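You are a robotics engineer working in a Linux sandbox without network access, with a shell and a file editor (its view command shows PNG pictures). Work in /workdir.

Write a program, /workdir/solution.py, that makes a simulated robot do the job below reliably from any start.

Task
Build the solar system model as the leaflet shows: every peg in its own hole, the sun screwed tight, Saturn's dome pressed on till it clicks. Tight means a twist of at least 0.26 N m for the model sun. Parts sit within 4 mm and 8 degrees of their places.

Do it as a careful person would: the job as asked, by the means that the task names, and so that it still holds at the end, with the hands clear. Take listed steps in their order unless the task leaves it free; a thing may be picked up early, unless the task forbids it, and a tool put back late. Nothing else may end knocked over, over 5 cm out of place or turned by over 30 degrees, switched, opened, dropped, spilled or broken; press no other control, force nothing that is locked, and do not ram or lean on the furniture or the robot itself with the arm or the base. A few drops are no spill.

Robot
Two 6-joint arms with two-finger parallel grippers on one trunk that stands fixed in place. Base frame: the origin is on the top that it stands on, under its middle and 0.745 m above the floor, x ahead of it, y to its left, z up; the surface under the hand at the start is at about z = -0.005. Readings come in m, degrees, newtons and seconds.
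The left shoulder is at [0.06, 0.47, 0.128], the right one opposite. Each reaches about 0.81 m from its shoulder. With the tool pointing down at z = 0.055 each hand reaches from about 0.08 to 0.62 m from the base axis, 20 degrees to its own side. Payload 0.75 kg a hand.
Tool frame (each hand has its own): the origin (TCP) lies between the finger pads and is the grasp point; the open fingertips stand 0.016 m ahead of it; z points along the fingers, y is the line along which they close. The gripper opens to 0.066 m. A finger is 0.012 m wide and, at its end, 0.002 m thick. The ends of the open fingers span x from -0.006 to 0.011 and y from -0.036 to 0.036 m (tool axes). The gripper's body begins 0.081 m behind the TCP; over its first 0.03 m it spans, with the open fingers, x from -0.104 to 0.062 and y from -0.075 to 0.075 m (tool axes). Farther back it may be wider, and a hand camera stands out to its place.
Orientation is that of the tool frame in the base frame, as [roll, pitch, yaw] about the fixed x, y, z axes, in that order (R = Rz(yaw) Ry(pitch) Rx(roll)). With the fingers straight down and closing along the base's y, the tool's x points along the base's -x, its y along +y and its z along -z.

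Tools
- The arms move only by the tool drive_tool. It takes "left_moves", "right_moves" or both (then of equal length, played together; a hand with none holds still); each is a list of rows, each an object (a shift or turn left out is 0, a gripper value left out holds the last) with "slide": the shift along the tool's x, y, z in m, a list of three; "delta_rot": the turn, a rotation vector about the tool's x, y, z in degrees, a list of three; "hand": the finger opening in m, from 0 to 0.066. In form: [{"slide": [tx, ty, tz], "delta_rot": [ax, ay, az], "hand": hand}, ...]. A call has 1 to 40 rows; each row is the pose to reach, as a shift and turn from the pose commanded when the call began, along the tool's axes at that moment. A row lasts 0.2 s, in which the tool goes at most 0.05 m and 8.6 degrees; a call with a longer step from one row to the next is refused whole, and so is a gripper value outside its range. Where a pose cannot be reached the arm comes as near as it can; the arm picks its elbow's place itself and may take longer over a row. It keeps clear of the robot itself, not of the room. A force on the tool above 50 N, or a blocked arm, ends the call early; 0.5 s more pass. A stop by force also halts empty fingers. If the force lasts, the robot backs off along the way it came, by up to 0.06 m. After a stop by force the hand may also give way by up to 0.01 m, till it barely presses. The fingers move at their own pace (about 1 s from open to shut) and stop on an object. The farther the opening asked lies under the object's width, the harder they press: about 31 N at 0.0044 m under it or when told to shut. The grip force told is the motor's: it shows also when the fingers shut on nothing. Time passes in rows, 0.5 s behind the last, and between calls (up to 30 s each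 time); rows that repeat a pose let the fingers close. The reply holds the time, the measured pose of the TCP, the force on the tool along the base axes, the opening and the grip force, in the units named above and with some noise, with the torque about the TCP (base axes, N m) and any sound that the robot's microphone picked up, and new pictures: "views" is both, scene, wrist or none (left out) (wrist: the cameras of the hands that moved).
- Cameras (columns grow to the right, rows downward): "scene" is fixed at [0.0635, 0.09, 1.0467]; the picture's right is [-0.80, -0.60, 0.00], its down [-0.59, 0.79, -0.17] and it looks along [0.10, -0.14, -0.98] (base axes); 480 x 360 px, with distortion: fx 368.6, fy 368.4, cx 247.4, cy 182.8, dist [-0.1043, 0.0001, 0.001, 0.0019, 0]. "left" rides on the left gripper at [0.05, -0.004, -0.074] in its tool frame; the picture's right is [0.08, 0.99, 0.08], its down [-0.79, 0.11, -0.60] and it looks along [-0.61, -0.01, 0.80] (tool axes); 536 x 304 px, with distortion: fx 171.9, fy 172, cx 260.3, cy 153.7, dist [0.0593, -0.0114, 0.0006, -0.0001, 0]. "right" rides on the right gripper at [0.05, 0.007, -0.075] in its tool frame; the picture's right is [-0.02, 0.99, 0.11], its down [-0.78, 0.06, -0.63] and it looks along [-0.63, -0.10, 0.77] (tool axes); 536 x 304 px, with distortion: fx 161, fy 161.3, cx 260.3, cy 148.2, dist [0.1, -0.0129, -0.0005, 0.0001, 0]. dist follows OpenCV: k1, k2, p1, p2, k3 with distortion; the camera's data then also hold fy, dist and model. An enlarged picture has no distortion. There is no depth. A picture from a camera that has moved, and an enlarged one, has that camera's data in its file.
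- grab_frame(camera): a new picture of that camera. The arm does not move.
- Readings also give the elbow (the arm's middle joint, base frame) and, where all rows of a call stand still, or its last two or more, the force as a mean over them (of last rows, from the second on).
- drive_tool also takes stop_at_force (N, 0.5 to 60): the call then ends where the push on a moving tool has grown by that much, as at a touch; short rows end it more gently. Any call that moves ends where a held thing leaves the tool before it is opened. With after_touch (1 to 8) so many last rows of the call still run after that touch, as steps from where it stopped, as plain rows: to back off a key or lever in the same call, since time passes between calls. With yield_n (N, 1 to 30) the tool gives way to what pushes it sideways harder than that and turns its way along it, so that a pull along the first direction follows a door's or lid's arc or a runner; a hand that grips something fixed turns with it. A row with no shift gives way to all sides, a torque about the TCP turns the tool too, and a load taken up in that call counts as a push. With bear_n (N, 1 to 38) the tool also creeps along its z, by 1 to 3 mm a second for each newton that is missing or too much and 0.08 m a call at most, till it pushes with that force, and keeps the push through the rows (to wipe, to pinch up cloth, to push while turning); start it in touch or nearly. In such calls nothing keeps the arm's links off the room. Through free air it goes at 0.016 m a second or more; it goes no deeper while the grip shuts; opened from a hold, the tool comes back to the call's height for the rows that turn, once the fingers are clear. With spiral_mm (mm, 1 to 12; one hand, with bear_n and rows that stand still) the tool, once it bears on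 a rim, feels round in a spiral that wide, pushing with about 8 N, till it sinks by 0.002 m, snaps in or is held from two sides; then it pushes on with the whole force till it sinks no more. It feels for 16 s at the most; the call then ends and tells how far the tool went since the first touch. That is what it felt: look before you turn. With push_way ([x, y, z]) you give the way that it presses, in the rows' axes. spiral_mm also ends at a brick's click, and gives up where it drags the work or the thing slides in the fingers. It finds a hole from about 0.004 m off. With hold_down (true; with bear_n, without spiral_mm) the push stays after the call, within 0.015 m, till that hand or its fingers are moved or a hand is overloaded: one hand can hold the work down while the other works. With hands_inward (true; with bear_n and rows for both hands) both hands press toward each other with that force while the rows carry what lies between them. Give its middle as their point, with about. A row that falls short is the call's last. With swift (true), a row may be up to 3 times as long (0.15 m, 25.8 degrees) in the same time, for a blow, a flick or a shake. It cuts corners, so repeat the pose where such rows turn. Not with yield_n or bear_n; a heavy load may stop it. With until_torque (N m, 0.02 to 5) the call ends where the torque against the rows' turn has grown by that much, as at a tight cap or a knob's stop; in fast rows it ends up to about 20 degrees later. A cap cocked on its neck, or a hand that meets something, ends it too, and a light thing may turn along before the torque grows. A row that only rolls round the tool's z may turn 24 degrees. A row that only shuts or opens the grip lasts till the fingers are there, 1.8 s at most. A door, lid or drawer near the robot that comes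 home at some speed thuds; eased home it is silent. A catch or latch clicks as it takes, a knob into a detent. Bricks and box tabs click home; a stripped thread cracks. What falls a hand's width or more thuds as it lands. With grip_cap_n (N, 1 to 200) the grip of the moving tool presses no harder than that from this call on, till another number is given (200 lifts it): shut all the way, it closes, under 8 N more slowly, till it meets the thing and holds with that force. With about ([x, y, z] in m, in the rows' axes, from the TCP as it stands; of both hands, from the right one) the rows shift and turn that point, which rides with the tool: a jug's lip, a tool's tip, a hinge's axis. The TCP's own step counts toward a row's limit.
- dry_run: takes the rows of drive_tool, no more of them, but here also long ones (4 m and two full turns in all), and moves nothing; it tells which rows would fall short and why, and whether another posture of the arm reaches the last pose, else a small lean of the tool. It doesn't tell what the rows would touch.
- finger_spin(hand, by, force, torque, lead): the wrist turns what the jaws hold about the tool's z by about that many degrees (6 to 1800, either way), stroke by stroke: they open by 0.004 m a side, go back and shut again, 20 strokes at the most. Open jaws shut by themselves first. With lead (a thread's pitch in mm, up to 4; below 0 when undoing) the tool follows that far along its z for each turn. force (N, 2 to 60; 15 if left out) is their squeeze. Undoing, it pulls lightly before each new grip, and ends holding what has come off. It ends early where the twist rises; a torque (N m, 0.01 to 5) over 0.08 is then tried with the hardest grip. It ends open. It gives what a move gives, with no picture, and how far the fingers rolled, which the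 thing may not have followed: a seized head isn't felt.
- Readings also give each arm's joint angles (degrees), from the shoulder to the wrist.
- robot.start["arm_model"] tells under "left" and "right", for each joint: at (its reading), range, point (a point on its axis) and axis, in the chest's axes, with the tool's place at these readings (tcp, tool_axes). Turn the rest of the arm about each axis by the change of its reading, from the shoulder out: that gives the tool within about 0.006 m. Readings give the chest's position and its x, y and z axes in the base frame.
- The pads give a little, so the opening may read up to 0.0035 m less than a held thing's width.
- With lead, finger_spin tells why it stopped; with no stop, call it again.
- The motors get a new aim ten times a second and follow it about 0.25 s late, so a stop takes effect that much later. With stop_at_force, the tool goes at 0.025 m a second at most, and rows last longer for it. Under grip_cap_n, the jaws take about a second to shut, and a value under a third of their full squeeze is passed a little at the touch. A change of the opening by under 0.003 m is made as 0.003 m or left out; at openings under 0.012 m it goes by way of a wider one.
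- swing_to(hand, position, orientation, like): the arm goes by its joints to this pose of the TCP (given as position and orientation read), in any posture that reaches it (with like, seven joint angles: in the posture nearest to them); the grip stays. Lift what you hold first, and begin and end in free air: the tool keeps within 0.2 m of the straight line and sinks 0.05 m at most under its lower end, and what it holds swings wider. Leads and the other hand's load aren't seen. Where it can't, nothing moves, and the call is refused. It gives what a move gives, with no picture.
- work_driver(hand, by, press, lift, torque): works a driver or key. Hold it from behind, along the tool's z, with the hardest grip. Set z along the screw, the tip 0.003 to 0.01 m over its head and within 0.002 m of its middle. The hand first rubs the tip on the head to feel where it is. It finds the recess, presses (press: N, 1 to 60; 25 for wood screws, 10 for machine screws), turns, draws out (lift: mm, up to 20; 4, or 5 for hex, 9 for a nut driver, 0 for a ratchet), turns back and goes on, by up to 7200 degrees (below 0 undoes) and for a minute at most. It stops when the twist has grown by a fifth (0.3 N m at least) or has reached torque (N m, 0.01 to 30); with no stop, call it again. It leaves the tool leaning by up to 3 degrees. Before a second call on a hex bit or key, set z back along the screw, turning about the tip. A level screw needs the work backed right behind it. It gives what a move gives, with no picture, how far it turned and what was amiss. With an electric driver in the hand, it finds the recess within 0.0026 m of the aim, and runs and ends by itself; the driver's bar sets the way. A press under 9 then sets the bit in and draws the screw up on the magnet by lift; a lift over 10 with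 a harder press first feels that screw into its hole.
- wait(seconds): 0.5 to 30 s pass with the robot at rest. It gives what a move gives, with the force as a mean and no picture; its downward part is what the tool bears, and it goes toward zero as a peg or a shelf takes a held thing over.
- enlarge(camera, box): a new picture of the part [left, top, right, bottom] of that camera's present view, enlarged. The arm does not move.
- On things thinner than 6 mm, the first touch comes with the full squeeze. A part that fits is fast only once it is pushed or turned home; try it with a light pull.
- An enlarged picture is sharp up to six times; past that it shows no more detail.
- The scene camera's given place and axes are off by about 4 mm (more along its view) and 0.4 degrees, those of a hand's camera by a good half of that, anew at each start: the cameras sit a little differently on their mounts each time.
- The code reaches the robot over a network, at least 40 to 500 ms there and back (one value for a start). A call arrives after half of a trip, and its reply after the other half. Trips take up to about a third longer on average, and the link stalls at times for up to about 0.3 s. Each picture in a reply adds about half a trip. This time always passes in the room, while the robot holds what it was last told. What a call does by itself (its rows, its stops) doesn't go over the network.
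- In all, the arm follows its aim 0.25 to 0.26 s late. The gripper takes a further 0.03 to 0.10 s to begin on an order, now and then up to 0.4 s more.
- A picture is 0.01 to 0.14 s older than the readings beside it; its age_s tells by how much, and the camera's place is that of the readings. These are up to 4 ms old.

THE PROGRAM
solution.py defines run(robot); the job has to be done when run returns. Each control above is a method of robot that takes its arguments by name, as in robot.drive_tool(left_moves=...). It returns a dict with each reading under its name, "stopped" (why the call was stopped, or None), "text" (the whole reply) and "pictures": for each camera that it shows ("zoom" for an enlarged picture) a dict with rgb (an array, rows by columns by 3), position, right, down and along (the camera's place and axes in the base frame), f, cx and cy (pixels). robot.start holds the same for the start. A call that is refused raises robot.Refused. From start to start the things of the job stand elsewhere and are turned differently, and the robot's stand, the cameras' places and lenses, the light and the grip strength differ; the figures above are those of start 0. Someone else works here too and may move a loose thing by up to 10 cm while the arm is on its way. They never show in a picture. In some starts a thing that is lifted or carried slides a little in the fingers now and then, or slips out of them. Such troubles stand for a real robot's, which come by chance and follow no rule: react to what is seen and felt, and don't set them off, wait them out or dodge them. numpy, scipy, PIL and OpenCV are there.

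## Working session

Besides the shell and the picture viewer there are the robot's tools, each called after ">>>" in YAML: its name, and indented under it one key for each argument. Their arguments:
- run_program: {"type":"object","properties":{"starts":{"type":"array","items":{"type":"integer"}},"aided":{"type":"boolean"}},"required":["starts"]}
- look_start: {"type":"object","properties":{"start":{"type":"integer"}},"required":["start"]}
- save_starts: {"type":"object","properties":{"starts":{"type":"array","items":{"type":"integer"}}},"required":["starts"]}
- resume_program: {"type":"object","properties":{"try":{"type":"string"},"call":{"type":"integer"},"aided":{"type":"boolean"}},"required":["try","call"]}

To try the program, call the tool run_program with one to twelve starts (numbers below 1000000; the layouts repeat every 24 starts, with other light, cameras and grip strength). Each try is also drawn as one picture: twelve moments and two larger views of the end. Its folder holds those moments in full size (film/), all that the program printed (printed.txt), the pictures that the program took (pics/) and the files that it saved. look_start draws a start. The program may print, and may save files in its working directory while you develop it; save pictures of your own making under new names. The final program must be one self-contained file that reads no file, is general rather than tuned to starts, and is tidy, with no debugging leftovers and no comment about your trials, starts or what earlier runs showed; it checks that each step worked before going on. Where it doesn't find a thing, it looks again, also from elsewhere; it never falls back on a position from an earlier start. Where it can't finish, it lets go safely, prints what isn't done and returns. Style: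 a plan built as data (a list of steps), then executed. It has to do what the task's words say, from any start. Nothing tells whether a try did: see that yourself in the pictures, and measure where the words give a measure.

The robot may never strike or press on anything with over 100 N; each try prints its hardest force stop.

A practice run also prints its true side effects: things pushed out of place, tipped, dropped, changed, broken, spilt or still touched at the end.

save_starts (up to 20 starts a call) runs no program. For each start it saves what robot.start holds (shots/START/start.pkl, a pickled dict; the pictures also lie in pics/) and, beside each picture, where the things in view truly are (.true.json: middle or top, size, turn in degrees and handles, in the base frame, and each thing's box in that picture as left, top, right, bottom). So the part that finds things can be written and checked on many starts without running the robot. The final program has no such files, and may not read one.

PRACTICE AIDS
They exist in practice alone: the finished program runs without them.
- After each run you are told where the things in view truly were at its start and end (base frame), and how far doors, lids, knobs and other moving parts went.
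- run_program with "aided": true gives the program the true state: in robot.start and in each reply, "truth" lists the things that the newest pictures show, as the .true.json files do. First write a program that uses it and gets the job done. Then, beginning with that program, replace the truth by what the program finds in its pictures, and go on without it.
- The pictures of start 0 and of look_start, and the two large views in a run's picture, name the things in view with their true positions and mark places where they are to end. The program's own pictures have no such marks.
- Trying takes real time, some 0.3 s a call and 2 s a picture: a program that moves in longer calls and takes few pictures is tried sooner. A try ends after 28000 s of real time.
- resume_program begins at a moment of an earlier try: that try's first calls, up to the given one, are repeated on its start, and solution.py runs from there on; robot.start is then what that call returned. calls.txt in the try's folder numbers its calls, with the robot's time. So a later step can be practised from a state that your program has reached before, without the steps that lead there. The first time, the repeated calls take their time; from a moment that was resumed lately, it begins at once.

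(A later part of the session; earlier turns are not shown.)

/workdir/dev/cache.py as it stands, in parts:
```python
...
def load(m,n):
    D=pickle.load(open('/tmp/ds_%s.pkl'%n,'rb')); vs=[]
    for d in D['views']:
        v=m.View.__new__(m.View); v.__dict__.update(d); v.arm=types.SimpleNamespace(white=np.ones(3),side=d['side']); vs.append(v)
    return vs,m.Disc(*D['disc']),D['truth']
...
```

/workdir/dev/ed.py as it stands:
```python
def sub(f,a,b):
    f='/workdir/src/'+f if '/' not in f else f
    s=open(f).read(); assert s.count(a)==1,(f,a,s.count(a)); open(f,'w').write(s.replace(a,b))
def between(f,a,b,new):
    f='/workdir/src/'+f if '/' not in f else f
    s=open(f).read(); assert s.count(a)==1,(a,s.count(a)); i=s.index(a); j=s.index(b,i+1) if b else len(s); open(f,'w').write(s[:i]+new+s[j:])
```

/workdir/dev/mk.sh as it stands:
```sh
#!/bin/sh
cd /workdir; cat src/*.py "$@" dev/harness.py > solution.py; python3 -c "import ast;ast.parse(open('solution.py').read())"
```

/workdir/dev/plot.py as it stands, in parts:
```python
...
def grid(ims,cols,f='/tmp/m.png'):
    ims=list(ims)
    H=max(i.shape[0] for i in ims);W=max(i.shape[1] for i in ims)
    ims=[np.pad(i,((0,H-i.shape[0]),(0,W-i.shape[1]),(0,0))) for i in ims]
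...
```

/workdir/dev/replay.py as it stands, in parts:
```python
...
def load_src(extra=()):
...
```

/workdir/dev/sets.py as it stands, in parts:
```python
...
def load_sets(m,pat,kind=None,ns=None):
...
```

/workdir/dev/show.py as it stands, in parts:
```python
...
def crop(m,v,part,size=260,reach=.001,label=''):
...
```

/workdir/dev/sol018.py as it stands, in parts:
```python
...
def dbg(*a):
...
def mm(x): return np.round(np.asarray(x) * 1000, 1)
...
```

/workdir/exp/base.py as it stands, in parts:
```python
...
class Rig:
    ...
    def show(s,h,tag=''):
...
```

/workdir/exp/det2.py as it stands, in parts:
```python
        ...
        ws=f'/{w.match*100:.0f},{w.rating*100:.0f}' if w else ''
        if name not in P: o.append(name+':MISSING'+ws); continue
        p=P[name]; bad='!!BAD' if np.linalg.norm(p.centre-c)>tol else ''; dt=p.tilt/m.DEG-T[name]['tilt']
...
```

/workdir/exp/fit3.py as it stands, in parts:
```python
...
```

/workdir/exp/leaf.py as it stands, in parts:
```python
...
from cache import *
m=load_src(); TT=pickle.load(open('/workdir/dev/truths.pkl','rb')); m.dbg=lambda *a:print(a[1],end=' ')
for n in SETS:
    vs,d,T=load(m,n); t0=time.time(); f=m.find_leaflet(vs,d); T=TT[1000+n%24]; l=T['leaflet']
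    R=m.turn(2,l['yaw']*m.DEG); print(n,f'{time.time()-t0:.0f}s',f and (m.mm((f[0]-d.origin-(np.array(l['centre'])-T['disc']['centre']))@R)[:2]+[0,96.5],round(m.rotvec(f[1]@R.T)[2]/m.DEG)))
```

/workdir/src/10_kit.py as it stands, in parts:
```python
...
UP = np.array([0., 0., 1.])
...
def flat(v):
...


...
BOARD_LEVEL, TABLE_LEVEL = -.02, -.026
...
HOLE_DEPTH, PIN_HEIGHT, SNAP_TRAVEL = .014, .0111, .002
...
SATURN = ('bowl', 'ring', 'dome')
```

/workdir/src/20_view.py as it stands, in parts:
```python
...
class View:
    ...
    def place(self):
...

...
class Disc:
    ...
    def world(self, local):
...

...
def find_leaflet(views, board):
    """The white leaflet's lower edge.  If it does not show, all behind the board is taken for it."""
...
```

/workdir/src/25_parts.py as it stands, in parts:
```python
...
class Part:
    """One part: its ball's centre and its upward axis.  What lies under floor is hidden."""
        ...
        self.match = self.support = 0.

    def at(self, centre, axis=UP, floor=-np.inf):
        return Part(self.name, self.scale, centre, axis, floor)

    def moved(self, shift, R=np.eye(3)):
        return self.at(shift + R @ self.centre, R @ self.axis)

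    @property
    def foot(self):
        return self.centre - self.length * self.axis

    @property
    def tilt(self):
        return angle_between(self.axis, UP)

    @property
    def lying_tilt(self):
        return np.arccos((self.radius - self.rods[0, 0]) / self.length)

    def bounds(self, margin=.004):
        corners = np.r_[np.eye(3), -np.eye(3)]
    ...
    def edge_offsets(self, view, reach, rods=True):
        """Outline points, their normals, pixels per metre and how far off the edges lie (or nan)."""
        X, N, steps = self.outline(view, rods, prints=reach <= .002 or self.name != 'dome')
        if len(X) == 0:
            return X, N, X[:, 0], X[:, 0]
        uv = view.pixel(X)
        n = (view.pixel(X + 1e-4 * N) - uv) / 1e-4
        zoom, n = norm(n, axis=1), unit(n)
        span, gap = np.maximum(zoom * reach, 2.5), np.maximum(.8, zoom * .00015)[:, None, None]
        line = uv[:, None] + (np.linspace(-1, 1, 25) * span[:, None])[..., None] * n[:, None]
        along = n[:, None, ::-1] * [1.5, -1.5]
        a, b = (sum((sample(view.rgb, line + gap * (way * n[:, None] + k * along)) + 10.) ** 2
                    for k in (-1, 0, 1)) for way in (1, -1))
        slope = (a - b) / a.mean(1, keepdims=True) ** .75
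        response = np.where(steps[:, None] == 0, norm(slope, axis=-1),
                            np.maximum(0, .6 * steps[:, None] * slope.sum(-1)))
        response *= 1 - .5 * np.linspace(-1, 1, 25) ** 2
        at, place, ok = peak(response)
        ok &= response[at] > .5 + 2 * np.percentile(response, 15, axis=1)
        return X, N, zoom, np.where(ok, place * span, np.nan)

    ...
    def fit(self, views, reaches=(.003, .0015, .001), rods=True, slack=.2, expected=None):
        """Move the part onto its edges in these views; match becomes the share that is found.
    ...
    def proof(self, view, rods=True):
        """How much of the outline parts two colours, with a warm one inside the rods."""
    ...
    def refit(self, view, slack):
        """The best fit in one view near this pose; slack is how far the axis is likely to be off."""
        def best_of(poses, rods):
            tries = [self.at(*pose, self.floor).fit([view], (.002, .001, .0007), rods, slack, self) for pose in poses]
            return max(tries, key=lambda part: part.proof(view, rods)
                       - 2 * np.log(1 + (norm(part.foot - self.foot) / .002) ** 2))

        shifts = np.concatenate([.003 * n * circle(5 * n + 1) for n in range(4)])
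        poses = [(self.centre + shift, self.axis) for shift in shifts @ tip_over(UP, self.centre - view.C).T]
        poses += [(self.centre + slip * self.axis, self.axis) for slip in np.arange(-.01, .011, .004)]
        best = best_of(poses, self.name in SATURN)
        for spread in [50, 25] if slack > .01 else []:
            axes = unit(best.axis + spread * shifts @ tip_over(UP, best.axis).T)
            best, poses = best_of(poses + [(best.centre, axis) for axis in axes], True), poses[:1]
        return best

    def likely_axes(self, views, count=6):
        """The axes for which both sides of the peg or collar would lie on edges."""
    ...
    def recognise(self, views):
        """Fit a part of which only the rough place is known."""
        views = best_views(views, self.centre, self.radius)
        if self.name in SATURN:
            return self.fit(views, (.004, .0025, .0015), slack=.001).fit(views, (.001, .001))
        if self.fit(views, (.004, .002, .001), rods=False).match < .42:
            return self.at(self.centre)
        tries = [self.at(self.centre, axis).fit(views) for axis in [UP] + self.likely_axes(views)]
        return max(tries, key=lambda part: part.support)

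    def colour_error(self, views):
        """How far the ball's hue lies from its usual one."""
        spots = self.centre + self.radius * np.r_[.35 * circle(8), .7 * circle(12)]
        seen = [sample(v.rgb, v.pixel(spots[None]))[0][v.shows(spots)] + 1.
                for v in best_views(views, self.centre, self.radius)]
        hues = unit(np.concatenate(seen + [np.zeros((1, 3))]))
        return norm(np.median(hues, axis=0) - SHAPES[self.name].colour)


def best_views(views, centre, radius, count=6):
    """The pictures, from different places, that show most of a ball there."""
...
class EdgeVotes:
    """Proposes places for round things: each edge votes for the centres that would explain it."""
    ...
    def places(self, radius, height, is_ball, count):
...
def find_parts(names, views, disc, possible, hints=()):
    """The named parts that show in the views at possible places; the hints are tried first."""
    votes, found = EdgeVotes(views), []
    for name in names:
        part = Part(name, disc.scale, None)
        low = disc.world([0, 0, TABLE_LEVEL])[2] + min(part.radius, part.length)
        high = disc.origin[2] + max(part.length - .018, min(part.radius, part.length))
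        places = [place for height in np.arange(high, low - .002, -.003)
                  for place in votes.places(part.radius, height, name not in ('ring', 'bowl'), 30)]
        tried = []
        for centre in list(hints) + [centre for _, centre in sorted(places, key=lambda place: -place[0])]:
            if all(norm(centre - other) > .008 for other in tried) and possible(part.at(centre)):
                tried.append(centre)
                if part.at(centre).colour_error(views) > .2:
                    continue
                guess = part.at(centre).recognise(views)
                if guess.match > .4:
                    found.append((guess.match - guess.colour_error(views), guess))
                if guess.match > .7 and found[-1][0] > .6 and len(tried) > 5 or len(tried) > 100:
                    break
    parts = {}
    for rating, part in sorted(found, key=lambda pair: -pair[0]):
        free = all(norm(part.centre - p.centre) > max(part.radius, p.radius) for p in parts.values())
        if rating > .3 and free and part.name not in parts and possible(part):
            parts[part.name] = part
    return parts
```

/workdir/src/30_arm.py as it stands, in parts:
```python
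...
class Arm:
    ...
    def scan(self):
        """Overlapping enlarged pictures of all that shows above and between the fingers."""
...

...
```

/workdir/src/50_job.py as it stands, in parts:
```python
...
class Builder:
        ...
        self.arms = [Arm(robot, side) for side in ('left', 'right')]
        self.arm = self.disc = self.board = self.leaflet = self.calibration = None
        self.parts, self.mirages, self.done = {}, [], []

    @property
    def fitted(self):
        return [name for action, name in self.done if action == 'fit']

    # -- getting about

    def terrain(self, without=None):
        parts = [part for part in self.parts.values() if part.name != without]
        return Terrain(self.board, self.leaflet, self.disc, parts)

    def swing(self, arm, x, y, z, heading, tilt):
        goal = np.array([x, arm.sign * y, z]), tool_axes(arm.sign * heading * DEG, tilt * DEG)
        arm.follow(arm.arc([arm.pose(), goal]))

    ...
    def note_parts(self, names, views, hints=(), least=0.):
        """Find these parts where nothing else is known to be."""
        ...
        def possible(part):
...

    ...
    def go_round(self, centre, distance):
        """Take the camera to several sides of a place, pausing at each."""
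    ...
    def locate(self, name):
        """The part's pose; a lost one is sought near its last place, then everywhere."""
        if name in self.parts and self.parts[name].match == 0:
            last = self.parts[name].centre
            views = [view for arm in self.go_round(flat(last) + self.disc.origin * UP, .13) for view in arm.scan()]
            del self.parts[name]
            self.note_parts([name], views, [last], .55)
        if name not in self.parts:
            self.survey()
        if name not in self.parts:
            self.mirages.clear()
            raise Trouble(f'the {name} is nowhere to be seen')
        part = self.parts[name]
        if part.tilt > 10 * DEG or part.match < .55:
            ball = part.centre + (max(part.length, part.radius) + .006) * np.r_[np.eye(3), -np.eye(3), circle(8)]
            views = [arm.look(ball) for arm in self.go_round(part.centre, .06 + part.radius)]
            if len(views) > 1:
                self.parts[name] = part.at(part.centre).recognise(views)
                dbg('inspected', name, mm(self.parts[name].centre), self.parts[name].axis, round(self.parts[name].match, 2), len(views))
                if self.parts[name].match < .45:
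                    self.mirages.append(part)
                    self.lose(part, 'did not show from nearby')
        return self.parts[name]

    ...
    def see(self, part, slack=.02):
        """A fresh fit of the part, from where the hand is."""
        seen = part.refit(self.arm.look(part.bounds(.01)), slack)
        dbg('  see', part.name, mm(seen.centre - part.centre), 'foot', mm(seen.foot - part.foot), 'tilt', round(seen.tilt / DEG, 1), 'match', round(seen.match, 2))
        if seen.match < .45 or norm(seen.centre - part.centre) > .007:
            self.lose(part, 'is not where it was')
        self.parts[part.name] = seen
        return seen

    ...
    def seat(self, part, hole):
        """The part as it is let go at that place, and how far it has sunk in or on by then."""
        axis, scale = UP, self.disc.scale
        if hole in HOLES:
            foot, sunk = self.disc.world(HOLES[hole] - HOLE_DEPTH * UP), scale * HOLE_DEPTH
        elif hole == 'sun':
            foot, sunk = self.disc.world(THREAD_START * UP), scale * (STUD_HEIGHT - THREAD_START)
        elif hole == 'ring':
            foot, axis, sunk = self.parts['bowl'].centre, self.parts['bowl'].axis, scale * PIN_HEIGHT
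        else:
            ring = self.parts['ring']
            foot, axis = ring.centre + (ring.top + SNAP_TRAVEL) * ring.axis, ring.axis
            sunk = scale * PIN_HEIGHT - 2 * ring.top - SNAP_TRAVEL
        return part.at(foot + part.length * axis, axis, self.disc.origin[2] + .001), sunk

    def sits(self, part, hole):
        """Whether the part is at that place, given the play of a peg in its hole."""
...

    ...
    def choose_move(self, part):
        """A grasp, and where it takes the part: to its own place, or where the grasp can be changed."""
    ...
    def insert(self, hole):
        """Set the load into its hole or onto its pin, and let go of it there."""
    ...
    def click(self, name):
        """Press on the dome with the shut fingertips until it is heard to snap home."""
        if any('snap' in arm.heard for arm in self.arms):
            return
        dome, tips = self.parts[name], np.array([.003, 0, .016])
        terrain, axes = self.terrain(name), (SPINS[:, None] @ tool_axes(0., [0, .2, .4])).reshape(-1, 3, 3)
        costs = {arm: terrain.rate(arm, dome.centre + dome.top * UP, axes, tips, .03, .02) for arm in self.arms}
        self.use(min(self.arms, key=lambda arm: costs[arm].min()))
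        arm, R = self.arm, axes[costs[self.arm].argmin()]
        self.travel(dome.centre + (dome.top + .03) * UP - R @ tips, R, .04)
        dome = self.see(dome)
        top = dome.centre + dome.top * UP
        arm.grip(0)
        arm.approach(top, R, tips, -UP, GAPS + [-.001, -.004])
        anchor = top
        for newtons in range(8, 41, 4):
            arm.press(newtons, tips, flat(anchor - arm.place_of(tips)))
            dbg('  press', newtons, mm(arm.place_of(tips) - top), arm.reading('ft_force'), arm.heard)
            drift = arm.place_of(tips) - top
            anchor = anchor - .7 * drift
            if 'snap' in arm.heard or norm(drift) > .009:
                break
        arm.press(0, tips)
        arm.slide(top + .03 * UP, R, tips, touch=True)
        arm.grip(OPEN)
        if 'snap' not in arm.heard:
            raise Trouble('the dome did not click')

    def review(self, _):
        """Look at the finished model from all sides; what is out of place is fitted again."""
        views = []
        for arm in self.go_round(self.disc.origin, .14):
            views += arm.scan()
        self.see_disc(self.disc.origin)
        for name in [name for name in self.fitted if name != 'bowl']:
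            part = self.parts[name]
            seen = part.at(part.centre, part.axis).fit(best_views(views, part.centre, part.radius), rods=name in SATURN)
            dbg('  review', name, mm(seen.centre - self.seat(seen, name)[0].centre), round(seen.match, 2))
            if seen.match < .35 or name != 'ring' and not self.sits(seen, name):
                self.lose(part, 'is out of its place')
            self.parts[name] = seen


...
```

View /tmp/m.png

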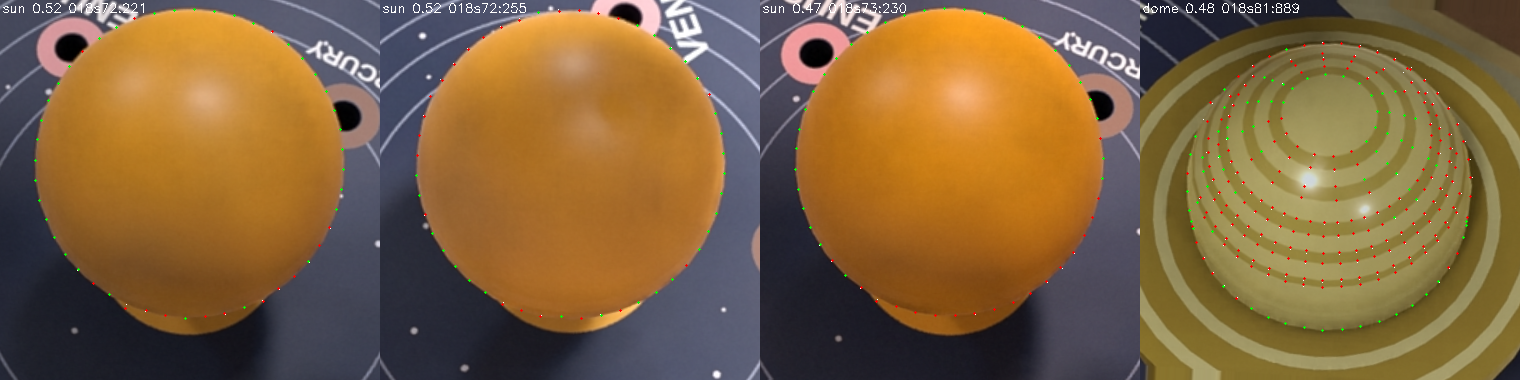

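```bash
cd /workdir && export OMP_NUM_THREADS=1; cat > /tmp/e.py <<'E'
from ed import *
sub('25_parts.py',"""key=lambda part: part.proof(view, rods)
""","""key=lambda part: (part.support if self.prints else part.proof(view, rods))
""")
sub('50_job.py',"if seen.match < .45 or norm(seen.centre - part.centre) > .007:","if seen.match < .38 or norm(seen.centre - part.centre) > .007:")
E
PYTHONPATH=dev python3 /tmp/e.py; (python3 exp/fit3.py 018 all dome ring | sed 's/  */ /g' | awk '$5<.8 || $5<$4-.04 {printf "%s %s %s %s>%s; ", $1,$2,$3,$4,$5}' > /tmp/a.txt &) ; cat > exp/rev.py <<'E'
import sys; sys.path.insert(0,'/workdir/dev')
from sets import *; import show,plot
m=load_src(); ims=[]
for s,b,vs in load_sets(m,sys.argv[1],'review'):
    o=[]
    for name in b.fitted:
        p=b.parts[name]; bv=m.best_views(vs,p.centre,p.radius); q=p.at(p.centre,p.axis).fit(bv,rods=name in m.SATURN)
        o.append(f'{name[:3]}{len(bv)}:{q.match:.2f}')
        if name=='dome':
            r=b.parts['ring']; d=p.at(r.centre+(r.top+p.length)*r.axis,r.axis); c=d.centre; d.fit(bv,(.001,.001)); o.append(f'{d.match:.2f} {m.mm(d.centre-c)}'); ims+=[show.crop(m,v,d) for v in bv[:4]]
        b.parts[name]=q
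    print(s['id'],*o)
plot.grid(ims,6)
E
python3 exp/rev.py 018; sleep 60; cat /tmp/a.txt
```

```text
018s72:1176 sun4:0.94 ven4:0.86 mer4:0.79 mar3:0.85 moo3:0.70 ear3:0.75 nep3:0.79 ura3:0.83 jup2:0.89 bow2:0.29 rin2:0.93 dom2:0.33 0.90 [-0.3  0.4  0.2]
018s74:1368 sun2:0.89 ven2:0.81 mer2:0.77 mar1:0.69 moo1:0.69 ear2:0.82 nep1:0.74 ura2:0.84 jup2:0.89 bow2:0.36 rin2:0.82 dom2:0.43 0.89 [-0.6  0.2  0.4]
018s76:1025 sun2:0.84 ven2:0.79 mer2:0.75 mar2:0.81 moo2:0.60 ear2:0.70 nep2:0.77 ura1:0.66 jup2:0.89 bow2:0.35 rin2:0.92 dom2:0.26 0.92 [-0.   0.2  0.7]
018s81:918 sun2:0.87 ven2:0.75 mer2:0.71 mar1:0.72 moo2:0.55 ear2:0.79 nep2:0.72 ura1:0.81 jup2:0.89 bow2:0.23 rin2:0.91 dom2:0.27 0.93 [-0.4 -0.2  0.7]
018s83:998 sun2:0.87 ven2:0.86 mer2:0.76 mar1:0.72 moo1:0.64 ear2:0.80 nep2:0.77 ura2:0.81 jup2:0.87 bow2:0.36 rin2:0.83 dom2:0.88 0.89 [-0.2 -0.1  0.2]
```

```bash
cd /workdir && export OMP_NUM_THREADS=1; cat /tmp/a.txt; echo; cat > /tmp/e.py <<'E'
from ed import *
between('25_parts.py','        if self.name in SATURN:\n            return self.fit(views, (.004','    def colour_error','''        tries = [self.at(self.centre, self.axis).fit(views, (.001, .001))]
        if self.name in SATURN:
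            tries.append(self.at(self.centre).fit(views, (.004, .0025, .0015), slack=.001).fit(views, (.001, .001)))
        else:
            ball = self.at(self.centre).fit(views, (.004, .002, .001), rods=False)
            if ball.match > .42:
                tries += [self.at(ball.centre, axis).fit(views) for axis in [UP] + ball.likely_axes(views)]
        return max(tries, key=lambda part: part.support)

''')
sub('25_parts.py',"prints=reach <= .002 or self.name != 'dome')","prints=rods and (reach <= .002 or self.name != 'dome'))")
sub('25_parts.py',"best_of(poses, self.name in SATURN)","best_of(poses, self.name in SATURN + ('jupiter',))")
between('25_parts.py','        tried = []','    parts = {}','''        guesses = [part.at(centre) for _, centre in sorted(places, key=lambda place: -place[0])]
        tried = []
        for guess in [hint for hint in hints if hint.name == name] + guesses:
            if (guess in hints or all(norm(guess.centre - other) > .008 for other in tried)) and possible(guess):
                tried += [guess.centre] * (guess not in hints)
                if guess.colour_error(views) > .2:
                    continue
                guess = guess.recognise(views)
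                if guess.match > .4:
                    found.append((guess.match - guess.colour_error(views), guess))
                if guess.match > .7 and found[-1][0] > .6 and len(tried) > 5 or len(tried) > 100:
                    break
''')
sub('50_job.py','''    # -- getting about
''','''    @property
    def snapped(self):
        return any('snap' in arm.heard for arm in self.arms)

    # -- getting about
''')
sub('50_job.py','''        if any('snap' in arm.heard for arm in self.arms):
            return
''','''        if self.snapped:
            return
''')
between('50_job.py',"            ring = self.parts['ring']\n","        return part.at(foot + part.length",'''            ring, gap = self.parts['ring'], 0 if self.snapped else SNAP_TRAVEL
            foot, axis = ring.centre + (ring.top + gap) * ring.axis, ring.axis
            sunk = scale * PIN_HEIGHT - 2 * ring.top - gap
''')
between('50_job.py','            last = self.parts[name].centre','        if name not in self.parts:\n            self.survey','''            last = self.parts[name]
            sides = self.go_round(flat(last.centre) + self.disc.origin * UP, .13)
            views = [view for arm in sides for view in arm.scan()]
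            del self.parts[name]
            self.note_parts([name], views, [last, self.seat(last, name)[0]], .55)
''')
between('50_job.py',"            part = self.parts[name]\n            seen = part.at(part.centre, part.axis).fit(best","            dbg('  review'",'''            part = self.seat(self.parts[name], name)[0] if name == 'dome' else self.parts[name]
            seen = part.recognise(views)
''')
E
PYTHONPATH=dev python3 /tmp/e.py; cat > exp/det5.py <<'E'
# note_parts on stored sets of a run
import sys,time; sys.path.insert(0,'/workdir/dev')
from sets import *
m=load_src(); TT=pickle.load(open('/workdir/dev/truths.pkl','rb')); m.dbg=lambda *a:None
for pat in sys.argv[1:]:
  leaf=None
  for s,b,vs in load_sets(m,pat):
    t0=time.time(); b.leaflet=leaf=leaf or m.find_leaflet(vs,b.board); old=dict(b.parts); o=[]
    if s['kind']=='review':
        for n in b.fitted:
            if n=='bowl': continue
            p=b.seat(b.parts[n],n)[0] if n=='dome' else b.parts[n]; q=b.parts[n]=p.recognise(vs); o.append(f"{n[:3]}{q.match:.2f}t{q.tilt/m.DEG:.0f}"+('' if b.sits(q,n) else 'OUT'))
    else:
        for n in s['names']: b.parts.pop(n,None)
        n=s['names'][0]; b.note_parts(s['names'],vs,[b.seat(m.Part(n,b.disc.scale,None),n)[0]] if len(s['names'])==1 else [])
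        T=TT[1000+int(s['id'].split('s')[1].split(':')[0])%24]
        for n in s['names']:
            if n not in b.parts: o.append(n+':MISSING'); continue
            q=b.parts[n]; e=np.linalg.norm((q.centre-b.board.origin-np.subtract(T[n]['centre'],T['disc']['centre']))[:2]) if n in T else 0
            o.append(f"{n[:3]}{q.match:.2f}"+(f"t{q.tilt/m.DEG:.0f}" if q.tilt>.05 else '')+(f'FAR{e*1000:.0f}' if e>.03 else ''))
    print(s['id'],s['kind'],len(vs),f'{time.time()-t0:.0f}s',*o,flush=True)
E
(python3 exp/det5.py 018_start72 018_start73 018_start83 > /tmp/a.txt 2>&1 &  python3 exp/det5.py 018_start74 018_start76 018_start81 > /tmp/b.txt 2>&1; wait); cat /tmp/a.txt /tmp/b.txt | cut -c1-220
```

```text
018s72:189 note 140 61s sun0.92 mercury:MISSING ven0.73 ear0.91 moo0.76 mar0.89 jup0.88 ura0.82 nep0.91 bow0.77 rin0.81 dom0.83
018s72:462 note 28 2s mercury:MISSING
018s72:629 note 140 52s mer0.91 ear0.93 moo0.76 mar0.89 jup0.89 ura0.84 nep0.94 bow0.76 rin0.82 dom0.89
018s72:1097 note 28 3s dom0.97FAR314
018s72:1176 review 28 3s sun0.94t0 ven0.75t20 mer0.65t9 mar0.74t42 moo0.59t0 ear0.62t1 nep0.65t0 ura0.69t2 jup0.81t1 rin0.93t0 dom0.83t0
018s73:189 note 140 45s sun0.83t73 mer0.84 ven0.66t81 ear0.97 moo0.84 mar0.86 jup0.87 ura0.96 nep0.77 bow0.80 rin0.90 dom0.90
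018s73:247 note 14 0s sun0.88FAR208
018s73:408 note 28 2s ven0.83t81
018s73:451 note 28 1s venus:MISSING
018s73:618 note 140 29s mer0.86 ven0.65t81 ear0.97 moo0.83 mar0.88 jup0.88 ura0.94 nep0.78 bow0.78 rin0.90 dom0.92
018s73:784 note 140 27s mer0.85 ven0.64t81 ear0.97 moo0.83 mar0.86 jup0.89 ura0.96 nep0.76 bow0.77 rin0.89 dom0.92
018s83:189 note 140 43s sun0.90 mer0.89 ven0.78 ear0.93 moo0.87 mar0.85 jup0.90 ura0.87 nep0.88 bow0.81 rin0.96 dom0.90
018s83:904 note 28 4s dom0.92FAR286
018s83:998 review 14 1s sun0.90t0 ven0.70t1 mer0.66t8 mar0.68t1 moo0.62t10 ear0.73t0 nep0.71t4 ura0.68t0 jup0.82t4 rin0.83t0 dom0.89t0
018s74:189 note 140 64s sun0.89 mer0.88 ven0.84 ear0.87 moo0.82 mar0.74t76 jup0.85 ura0.93 nep0.89 bow0.68 rin0.97 dom0.90
018s74:665 note 28 4s jup0.87
018s74:832 note 140 27s jup0.87 bow0.71 rin0.97 dom0.93
018s74:868 note 28 4s jup0.87
018s74:1035 note 140 30s jup0.87 bow0.70 rin0.97 dom0.92
018s74:1319 note 28 6s dom0.94FAR291
018s74:1368 review 14 2s sun0.91t0 ven0.65t0 mer0.60t1 mar0.67t1 moo0.63t4 ear0.72t0 nep0.77t4 ura0.69t1 jup0.83t0 rin0.82t3 dom0.89t2
018s76:189 note 140 41s sun0.89 mer0.90 ven0.80 ear0.84 moo0.85 mar0.91 jup0.87 ura0.92 nep0.90 bow0.83 rin0.89 dom0.84
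018s76:961 note 28 2s dom0.92FAR316
018s76:1025 review 14 1s sun0.84t0 ven0.73t2 mer0.63t21 mar0.72t2 moo0.56t13 ear0.61t2 nep0.68t1 ura0.63t2 jup0.83t0 rin0.91t0 dom0.91t0
018s76:1057 note 28 1s dom0.94FAR197
018s76:1224 note 140 4s dom0.87FAR197
018s76:1390 note 140 5s dom0.87FAR197
018s76:1556 note 140 4s dom0.86FAR197
018s76:1722 note 140 4s dom0.87FAR197
018s81:189 note 140 33s sun0.81t48 mer0.87 ven0.76 ear0.89 moo0.73t78 mar0.89 jup0.91 ura0.91 nep0.75 bow0.79 rin0.85 dom0.94
018s81:855 note 28 2s dom0.96FAR318
018s81:918 review 14 1s sun0.87t0 ven0.64t1 mer0.57t2 mar0.66t1 moo0.57t1 ear0.63t14 nep0.70t2 ura0.65t36 jup0.84t0 rin0.91t3 dom0.93t2
018s81:950 note 28 1s dom0.94FAR201
018s81:1117 note 140 5s dom0.88FAR201
018s81:1283 note 140 5s dom0.89FAR201
018s81:1449 note 140 5s dom0.89FAR201
018s81:1615 note 140 5s dom0.89FAR201
```

```bash
cd /workdir && export OMP_NUM_THREADS=1; grep -h "found\|inspected" runs/018_start72/dbg.txt runs/018_start81/dbg.txt | cut -c1-200 | head -7; python3 - <<'E'
import pickle
T=pickle.load(open('dev/truths.pkl','rb')); print(T[1000]['mercury'],T[1000]['disc'])
E
cat > /tmp/e.py <<'E'
from ed import *
sub('50_job.py',"            seen = part.recognise(views)\n","""            seen = part.at(part.centre, part.axis).fit(best_views(views, part.centre, part.radius),
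                                                       (.001, .001) if name == 'dome' else (.003, .0015, .001), bool(part.prints))
""")
sub('25_parts.py',"tries = [self.at(self.centre, self.axis).fit","tries = [self.at(self.centre, self.axis, self.floor).fit")
E
PYTHONPATH=dev python3 /tmp/e.py
```

```text
[189 z161 134s w186] found neptune[432, 279, 42] t0 m0.91 sun[378, -263, 35] t0 m0.90 uranus[168, 167, 42] t0 m0.82 mars[450, 117, 39] t0 m0.89 earth[104, -193, 40] t0 m0.91 bowl[299, -222, 48] t0 m0.
[425 z197 502s w608] inspected mercury [ 276.8 -105.9   20.1] [0.0061 0.0095 0.9999] 1 0.51 4
[462 z226 539s w652] found mercury[277, -106, 21] t25 m0.44
[629 z366 669s w821] found neptune[432, 279, 42] t0 m0.94 mercury[183, -338, 43] t0 m0.91 uranus[168, 167, 42] t0 m0.84 mars[450, 117, 39] t0 m0.88 dome[374, -318, 18] t0 m0.78 earth[104, -193, 40] t0
[1097 z486 1364s w1813] found dome[104, -158, -1] t0 m0.97
[189 z161 178s w195] found uranus[166, 117, 45] t0 m0.91 earth[171, -284, 37] t0 m0.89 mercury[208, -248, 41] t0 m0.87 dome[395, -274, 15] t0 m0.82 bowl[300, -185, 46] t0 m0.79 ring[314, -282, 11] t0 
[198 z165 225s w227] inspected sun [ 431.2 -197.3   21. ] [-0.7801 -0.2249  0.5839] 54 0.91 4
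{'name': 'model mercury', 'centre': [0.19, -0.337, 0.026], 'size': [0.015, 0.015, 0.05], 'yaw': 104.0, 'tilt': 0, 'foot_top_z': [0.001, 0.051]} {'name': 'orbit disc', 'centre': [0.312, -0.06, 0.016], 'size': [0.226, 0.226, 0.03], 'yaw': -91.0, 'tilt': 0, 'foot_top_z': [0.001, 0.031], 'box': [92, -5, 274, 123]}
```

```bash
cd /workdir && export OMP_NUM_THREADS=1; cat > exp/det6.py <<'E'
import sys,time; sys.path.insert(0,'/workdir/dev')
from sets import *; import show,plot
m=load_src(); pat,n,name=sys.argv[1:4]; c=np.array(list(map(float,sys.argv[4:7])))/1000
for s,b,vs in load_sets(m,pat,None,[int(n)]):
    p=m.Part(name,b.disc.scale,c); q=p.recognise(vs); print(q.match,m.mm(q.centre),q.tilt/m.DEG,q.colour_error(vs)); disc=b.disc
    votes=m.EdgeVotes(vs); low = disc.world([0, 0, m.TABLE_LEVEL])[2] + min(p.radius, p.length); high = disc.origin[2] + max(p.length - .018, min(p.radius, p.length))
    pl=sorted([x for h in np.arange(high,low-.002,-.003) for x in votes.places(p.radius,h,name not in('ring','bowl'),30)],key=lambda x:-x[0]); tried=[]
    for sc,x in pl:
        new=all(np.linalg.norm(x-t)>.008 for t in tried)
        if new: tried.append(x)
        if np.linalg.norm(x-q.centre)<.012: print(len(tried),new,round(sc,2),m.mm(x-q.centre),round(p.at(x).colour_error(vs),2),round(p.at(x).recognise(vs).match,2))
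    print(low,high,len(tried)); plot.grid([show.crop(m,v,q) for v in m.best_views(vs,q.centre,q.radius)],6)
E
python3 exp/det6.py 018_start72 189 mercury 183 -338 43
```

```text
0.9162162162162162 [ 182.9 -338.1   43.3] 0.17024443929267996 0.05667686653010807
12 False 0.62 [ 1.9 -1.  -5. ] 0.05 0.92
15 True 0.59 [0.1 0.8 1. ] 0.06 0.92
24 False 0.5 [ 0.1 -1.  -2. ] 0.05 0.92
25 False 0.49 [ 3.6 -1.  -8. ] 0.05 0.53
0.003141173553197087 0.04433496029332641 202
```

```bash
cd /workdir && export OMP_NUM_THREADS=1; cat > /tmp/e.py <<'E'
from ed import *
between('25_parts.py','def find_parts(','    parts = {}','''def find_parts(names, views, disc, possible, hints=()):
    """The named parts that show in the views at possible places; hints are poses to try as well."""
    votes, found = EdgeVotes(views), []

    def consider(guess):
        if possible(guess) and guess.colour_error(views) < .2:
            guess = guess.recognise(views)
            if guess.match > .4:
                found.append((guess.match - guess.colour_error(views), guess))

    for hint in hints:
        consider(hint)
    for name in names:
        part, tried = Part(name, disc.scale, None), []
        low = disc.world([0, 0, TABLE_LEVEL])[2] + min(part.radius, part.length)
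        high = disc.origin[2] + max(part.length - .018, min(part.radius, part.length))
        places = [place for height in np.arange(high, low - .002, -.003)
                  for place in votes.places(part.radius, height, name not in ('ring', 'bowl'), 30)]
        for _, centre in sorted(places, key=lambda place: -place[0]):
            sure = any(rating > .6 and other.name == name for rating, other in found)
            if len(tried) > (30 if sure else 100):
                break
            if all(norm(centre - other) > .008 for other in tried) and possible(part.at(centre)):
                tried.append(centre)
                consider(part.at(centre))
''')
E
PYTHONPATH=dev python3 /tmp/e.py; sed -i 's/for s,b,vs in load_sets(m,pat):/for s,b,vs in load_sets(m,pat.split(":")[0],None,list(map(int,pat.split(":")[1:]))):/' exp/det5.py;  (python3 exp/det5.py 018_start72:0 > /tmp/a.txt 2>&1 &  python3 exp/det5.py 018_start76:3:4 > /tmp/b.txt 2>&1; wait); cat /tmp/a.txt /tmp/b.txt | cut -c1-220
cat > exp/pl2.py <<'E'
import sys,time; sys.path.insert(0,'/workdir/dev')
from sets import *
m=load_src()
for s,b,vs in load_sets(m,'018_start73',None,[618]):
    b.leaflet=m.find_leaflet(vs,b.board); b.note_parts(['venus'],vs); b.choose_move(b.parts['venus'])
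E
python3 exp/pl2.py 2>&1 | tail -4 | cut -c1-200
```

```text
018s72:189 note 140 28s sun0.92 mer0.92 ven0.73 ear0.91 moo0.76 mar0.89 jup0.88 ura0.82 nep0.91 bow0.77 rin0.81 dom0.83
018s76:1057 note 28 3s dom0.94FAR197
018s76:1224 note 140 3s dom0.87FAR197
leaflet 0.79 (array([466.6, -44.9,  -8. ]), 1)
found venus[442, 236, 2] t81 m0.65
MOVE venus to venus left cost 10.3 direct 10.3 tilt 19 axis in tool [-0.8792  0.2079 -0.4288] [-1.  0. 12.]
```

```bash
cd /workdir && sh dev/mk.sh
```

```text
(no output)
```

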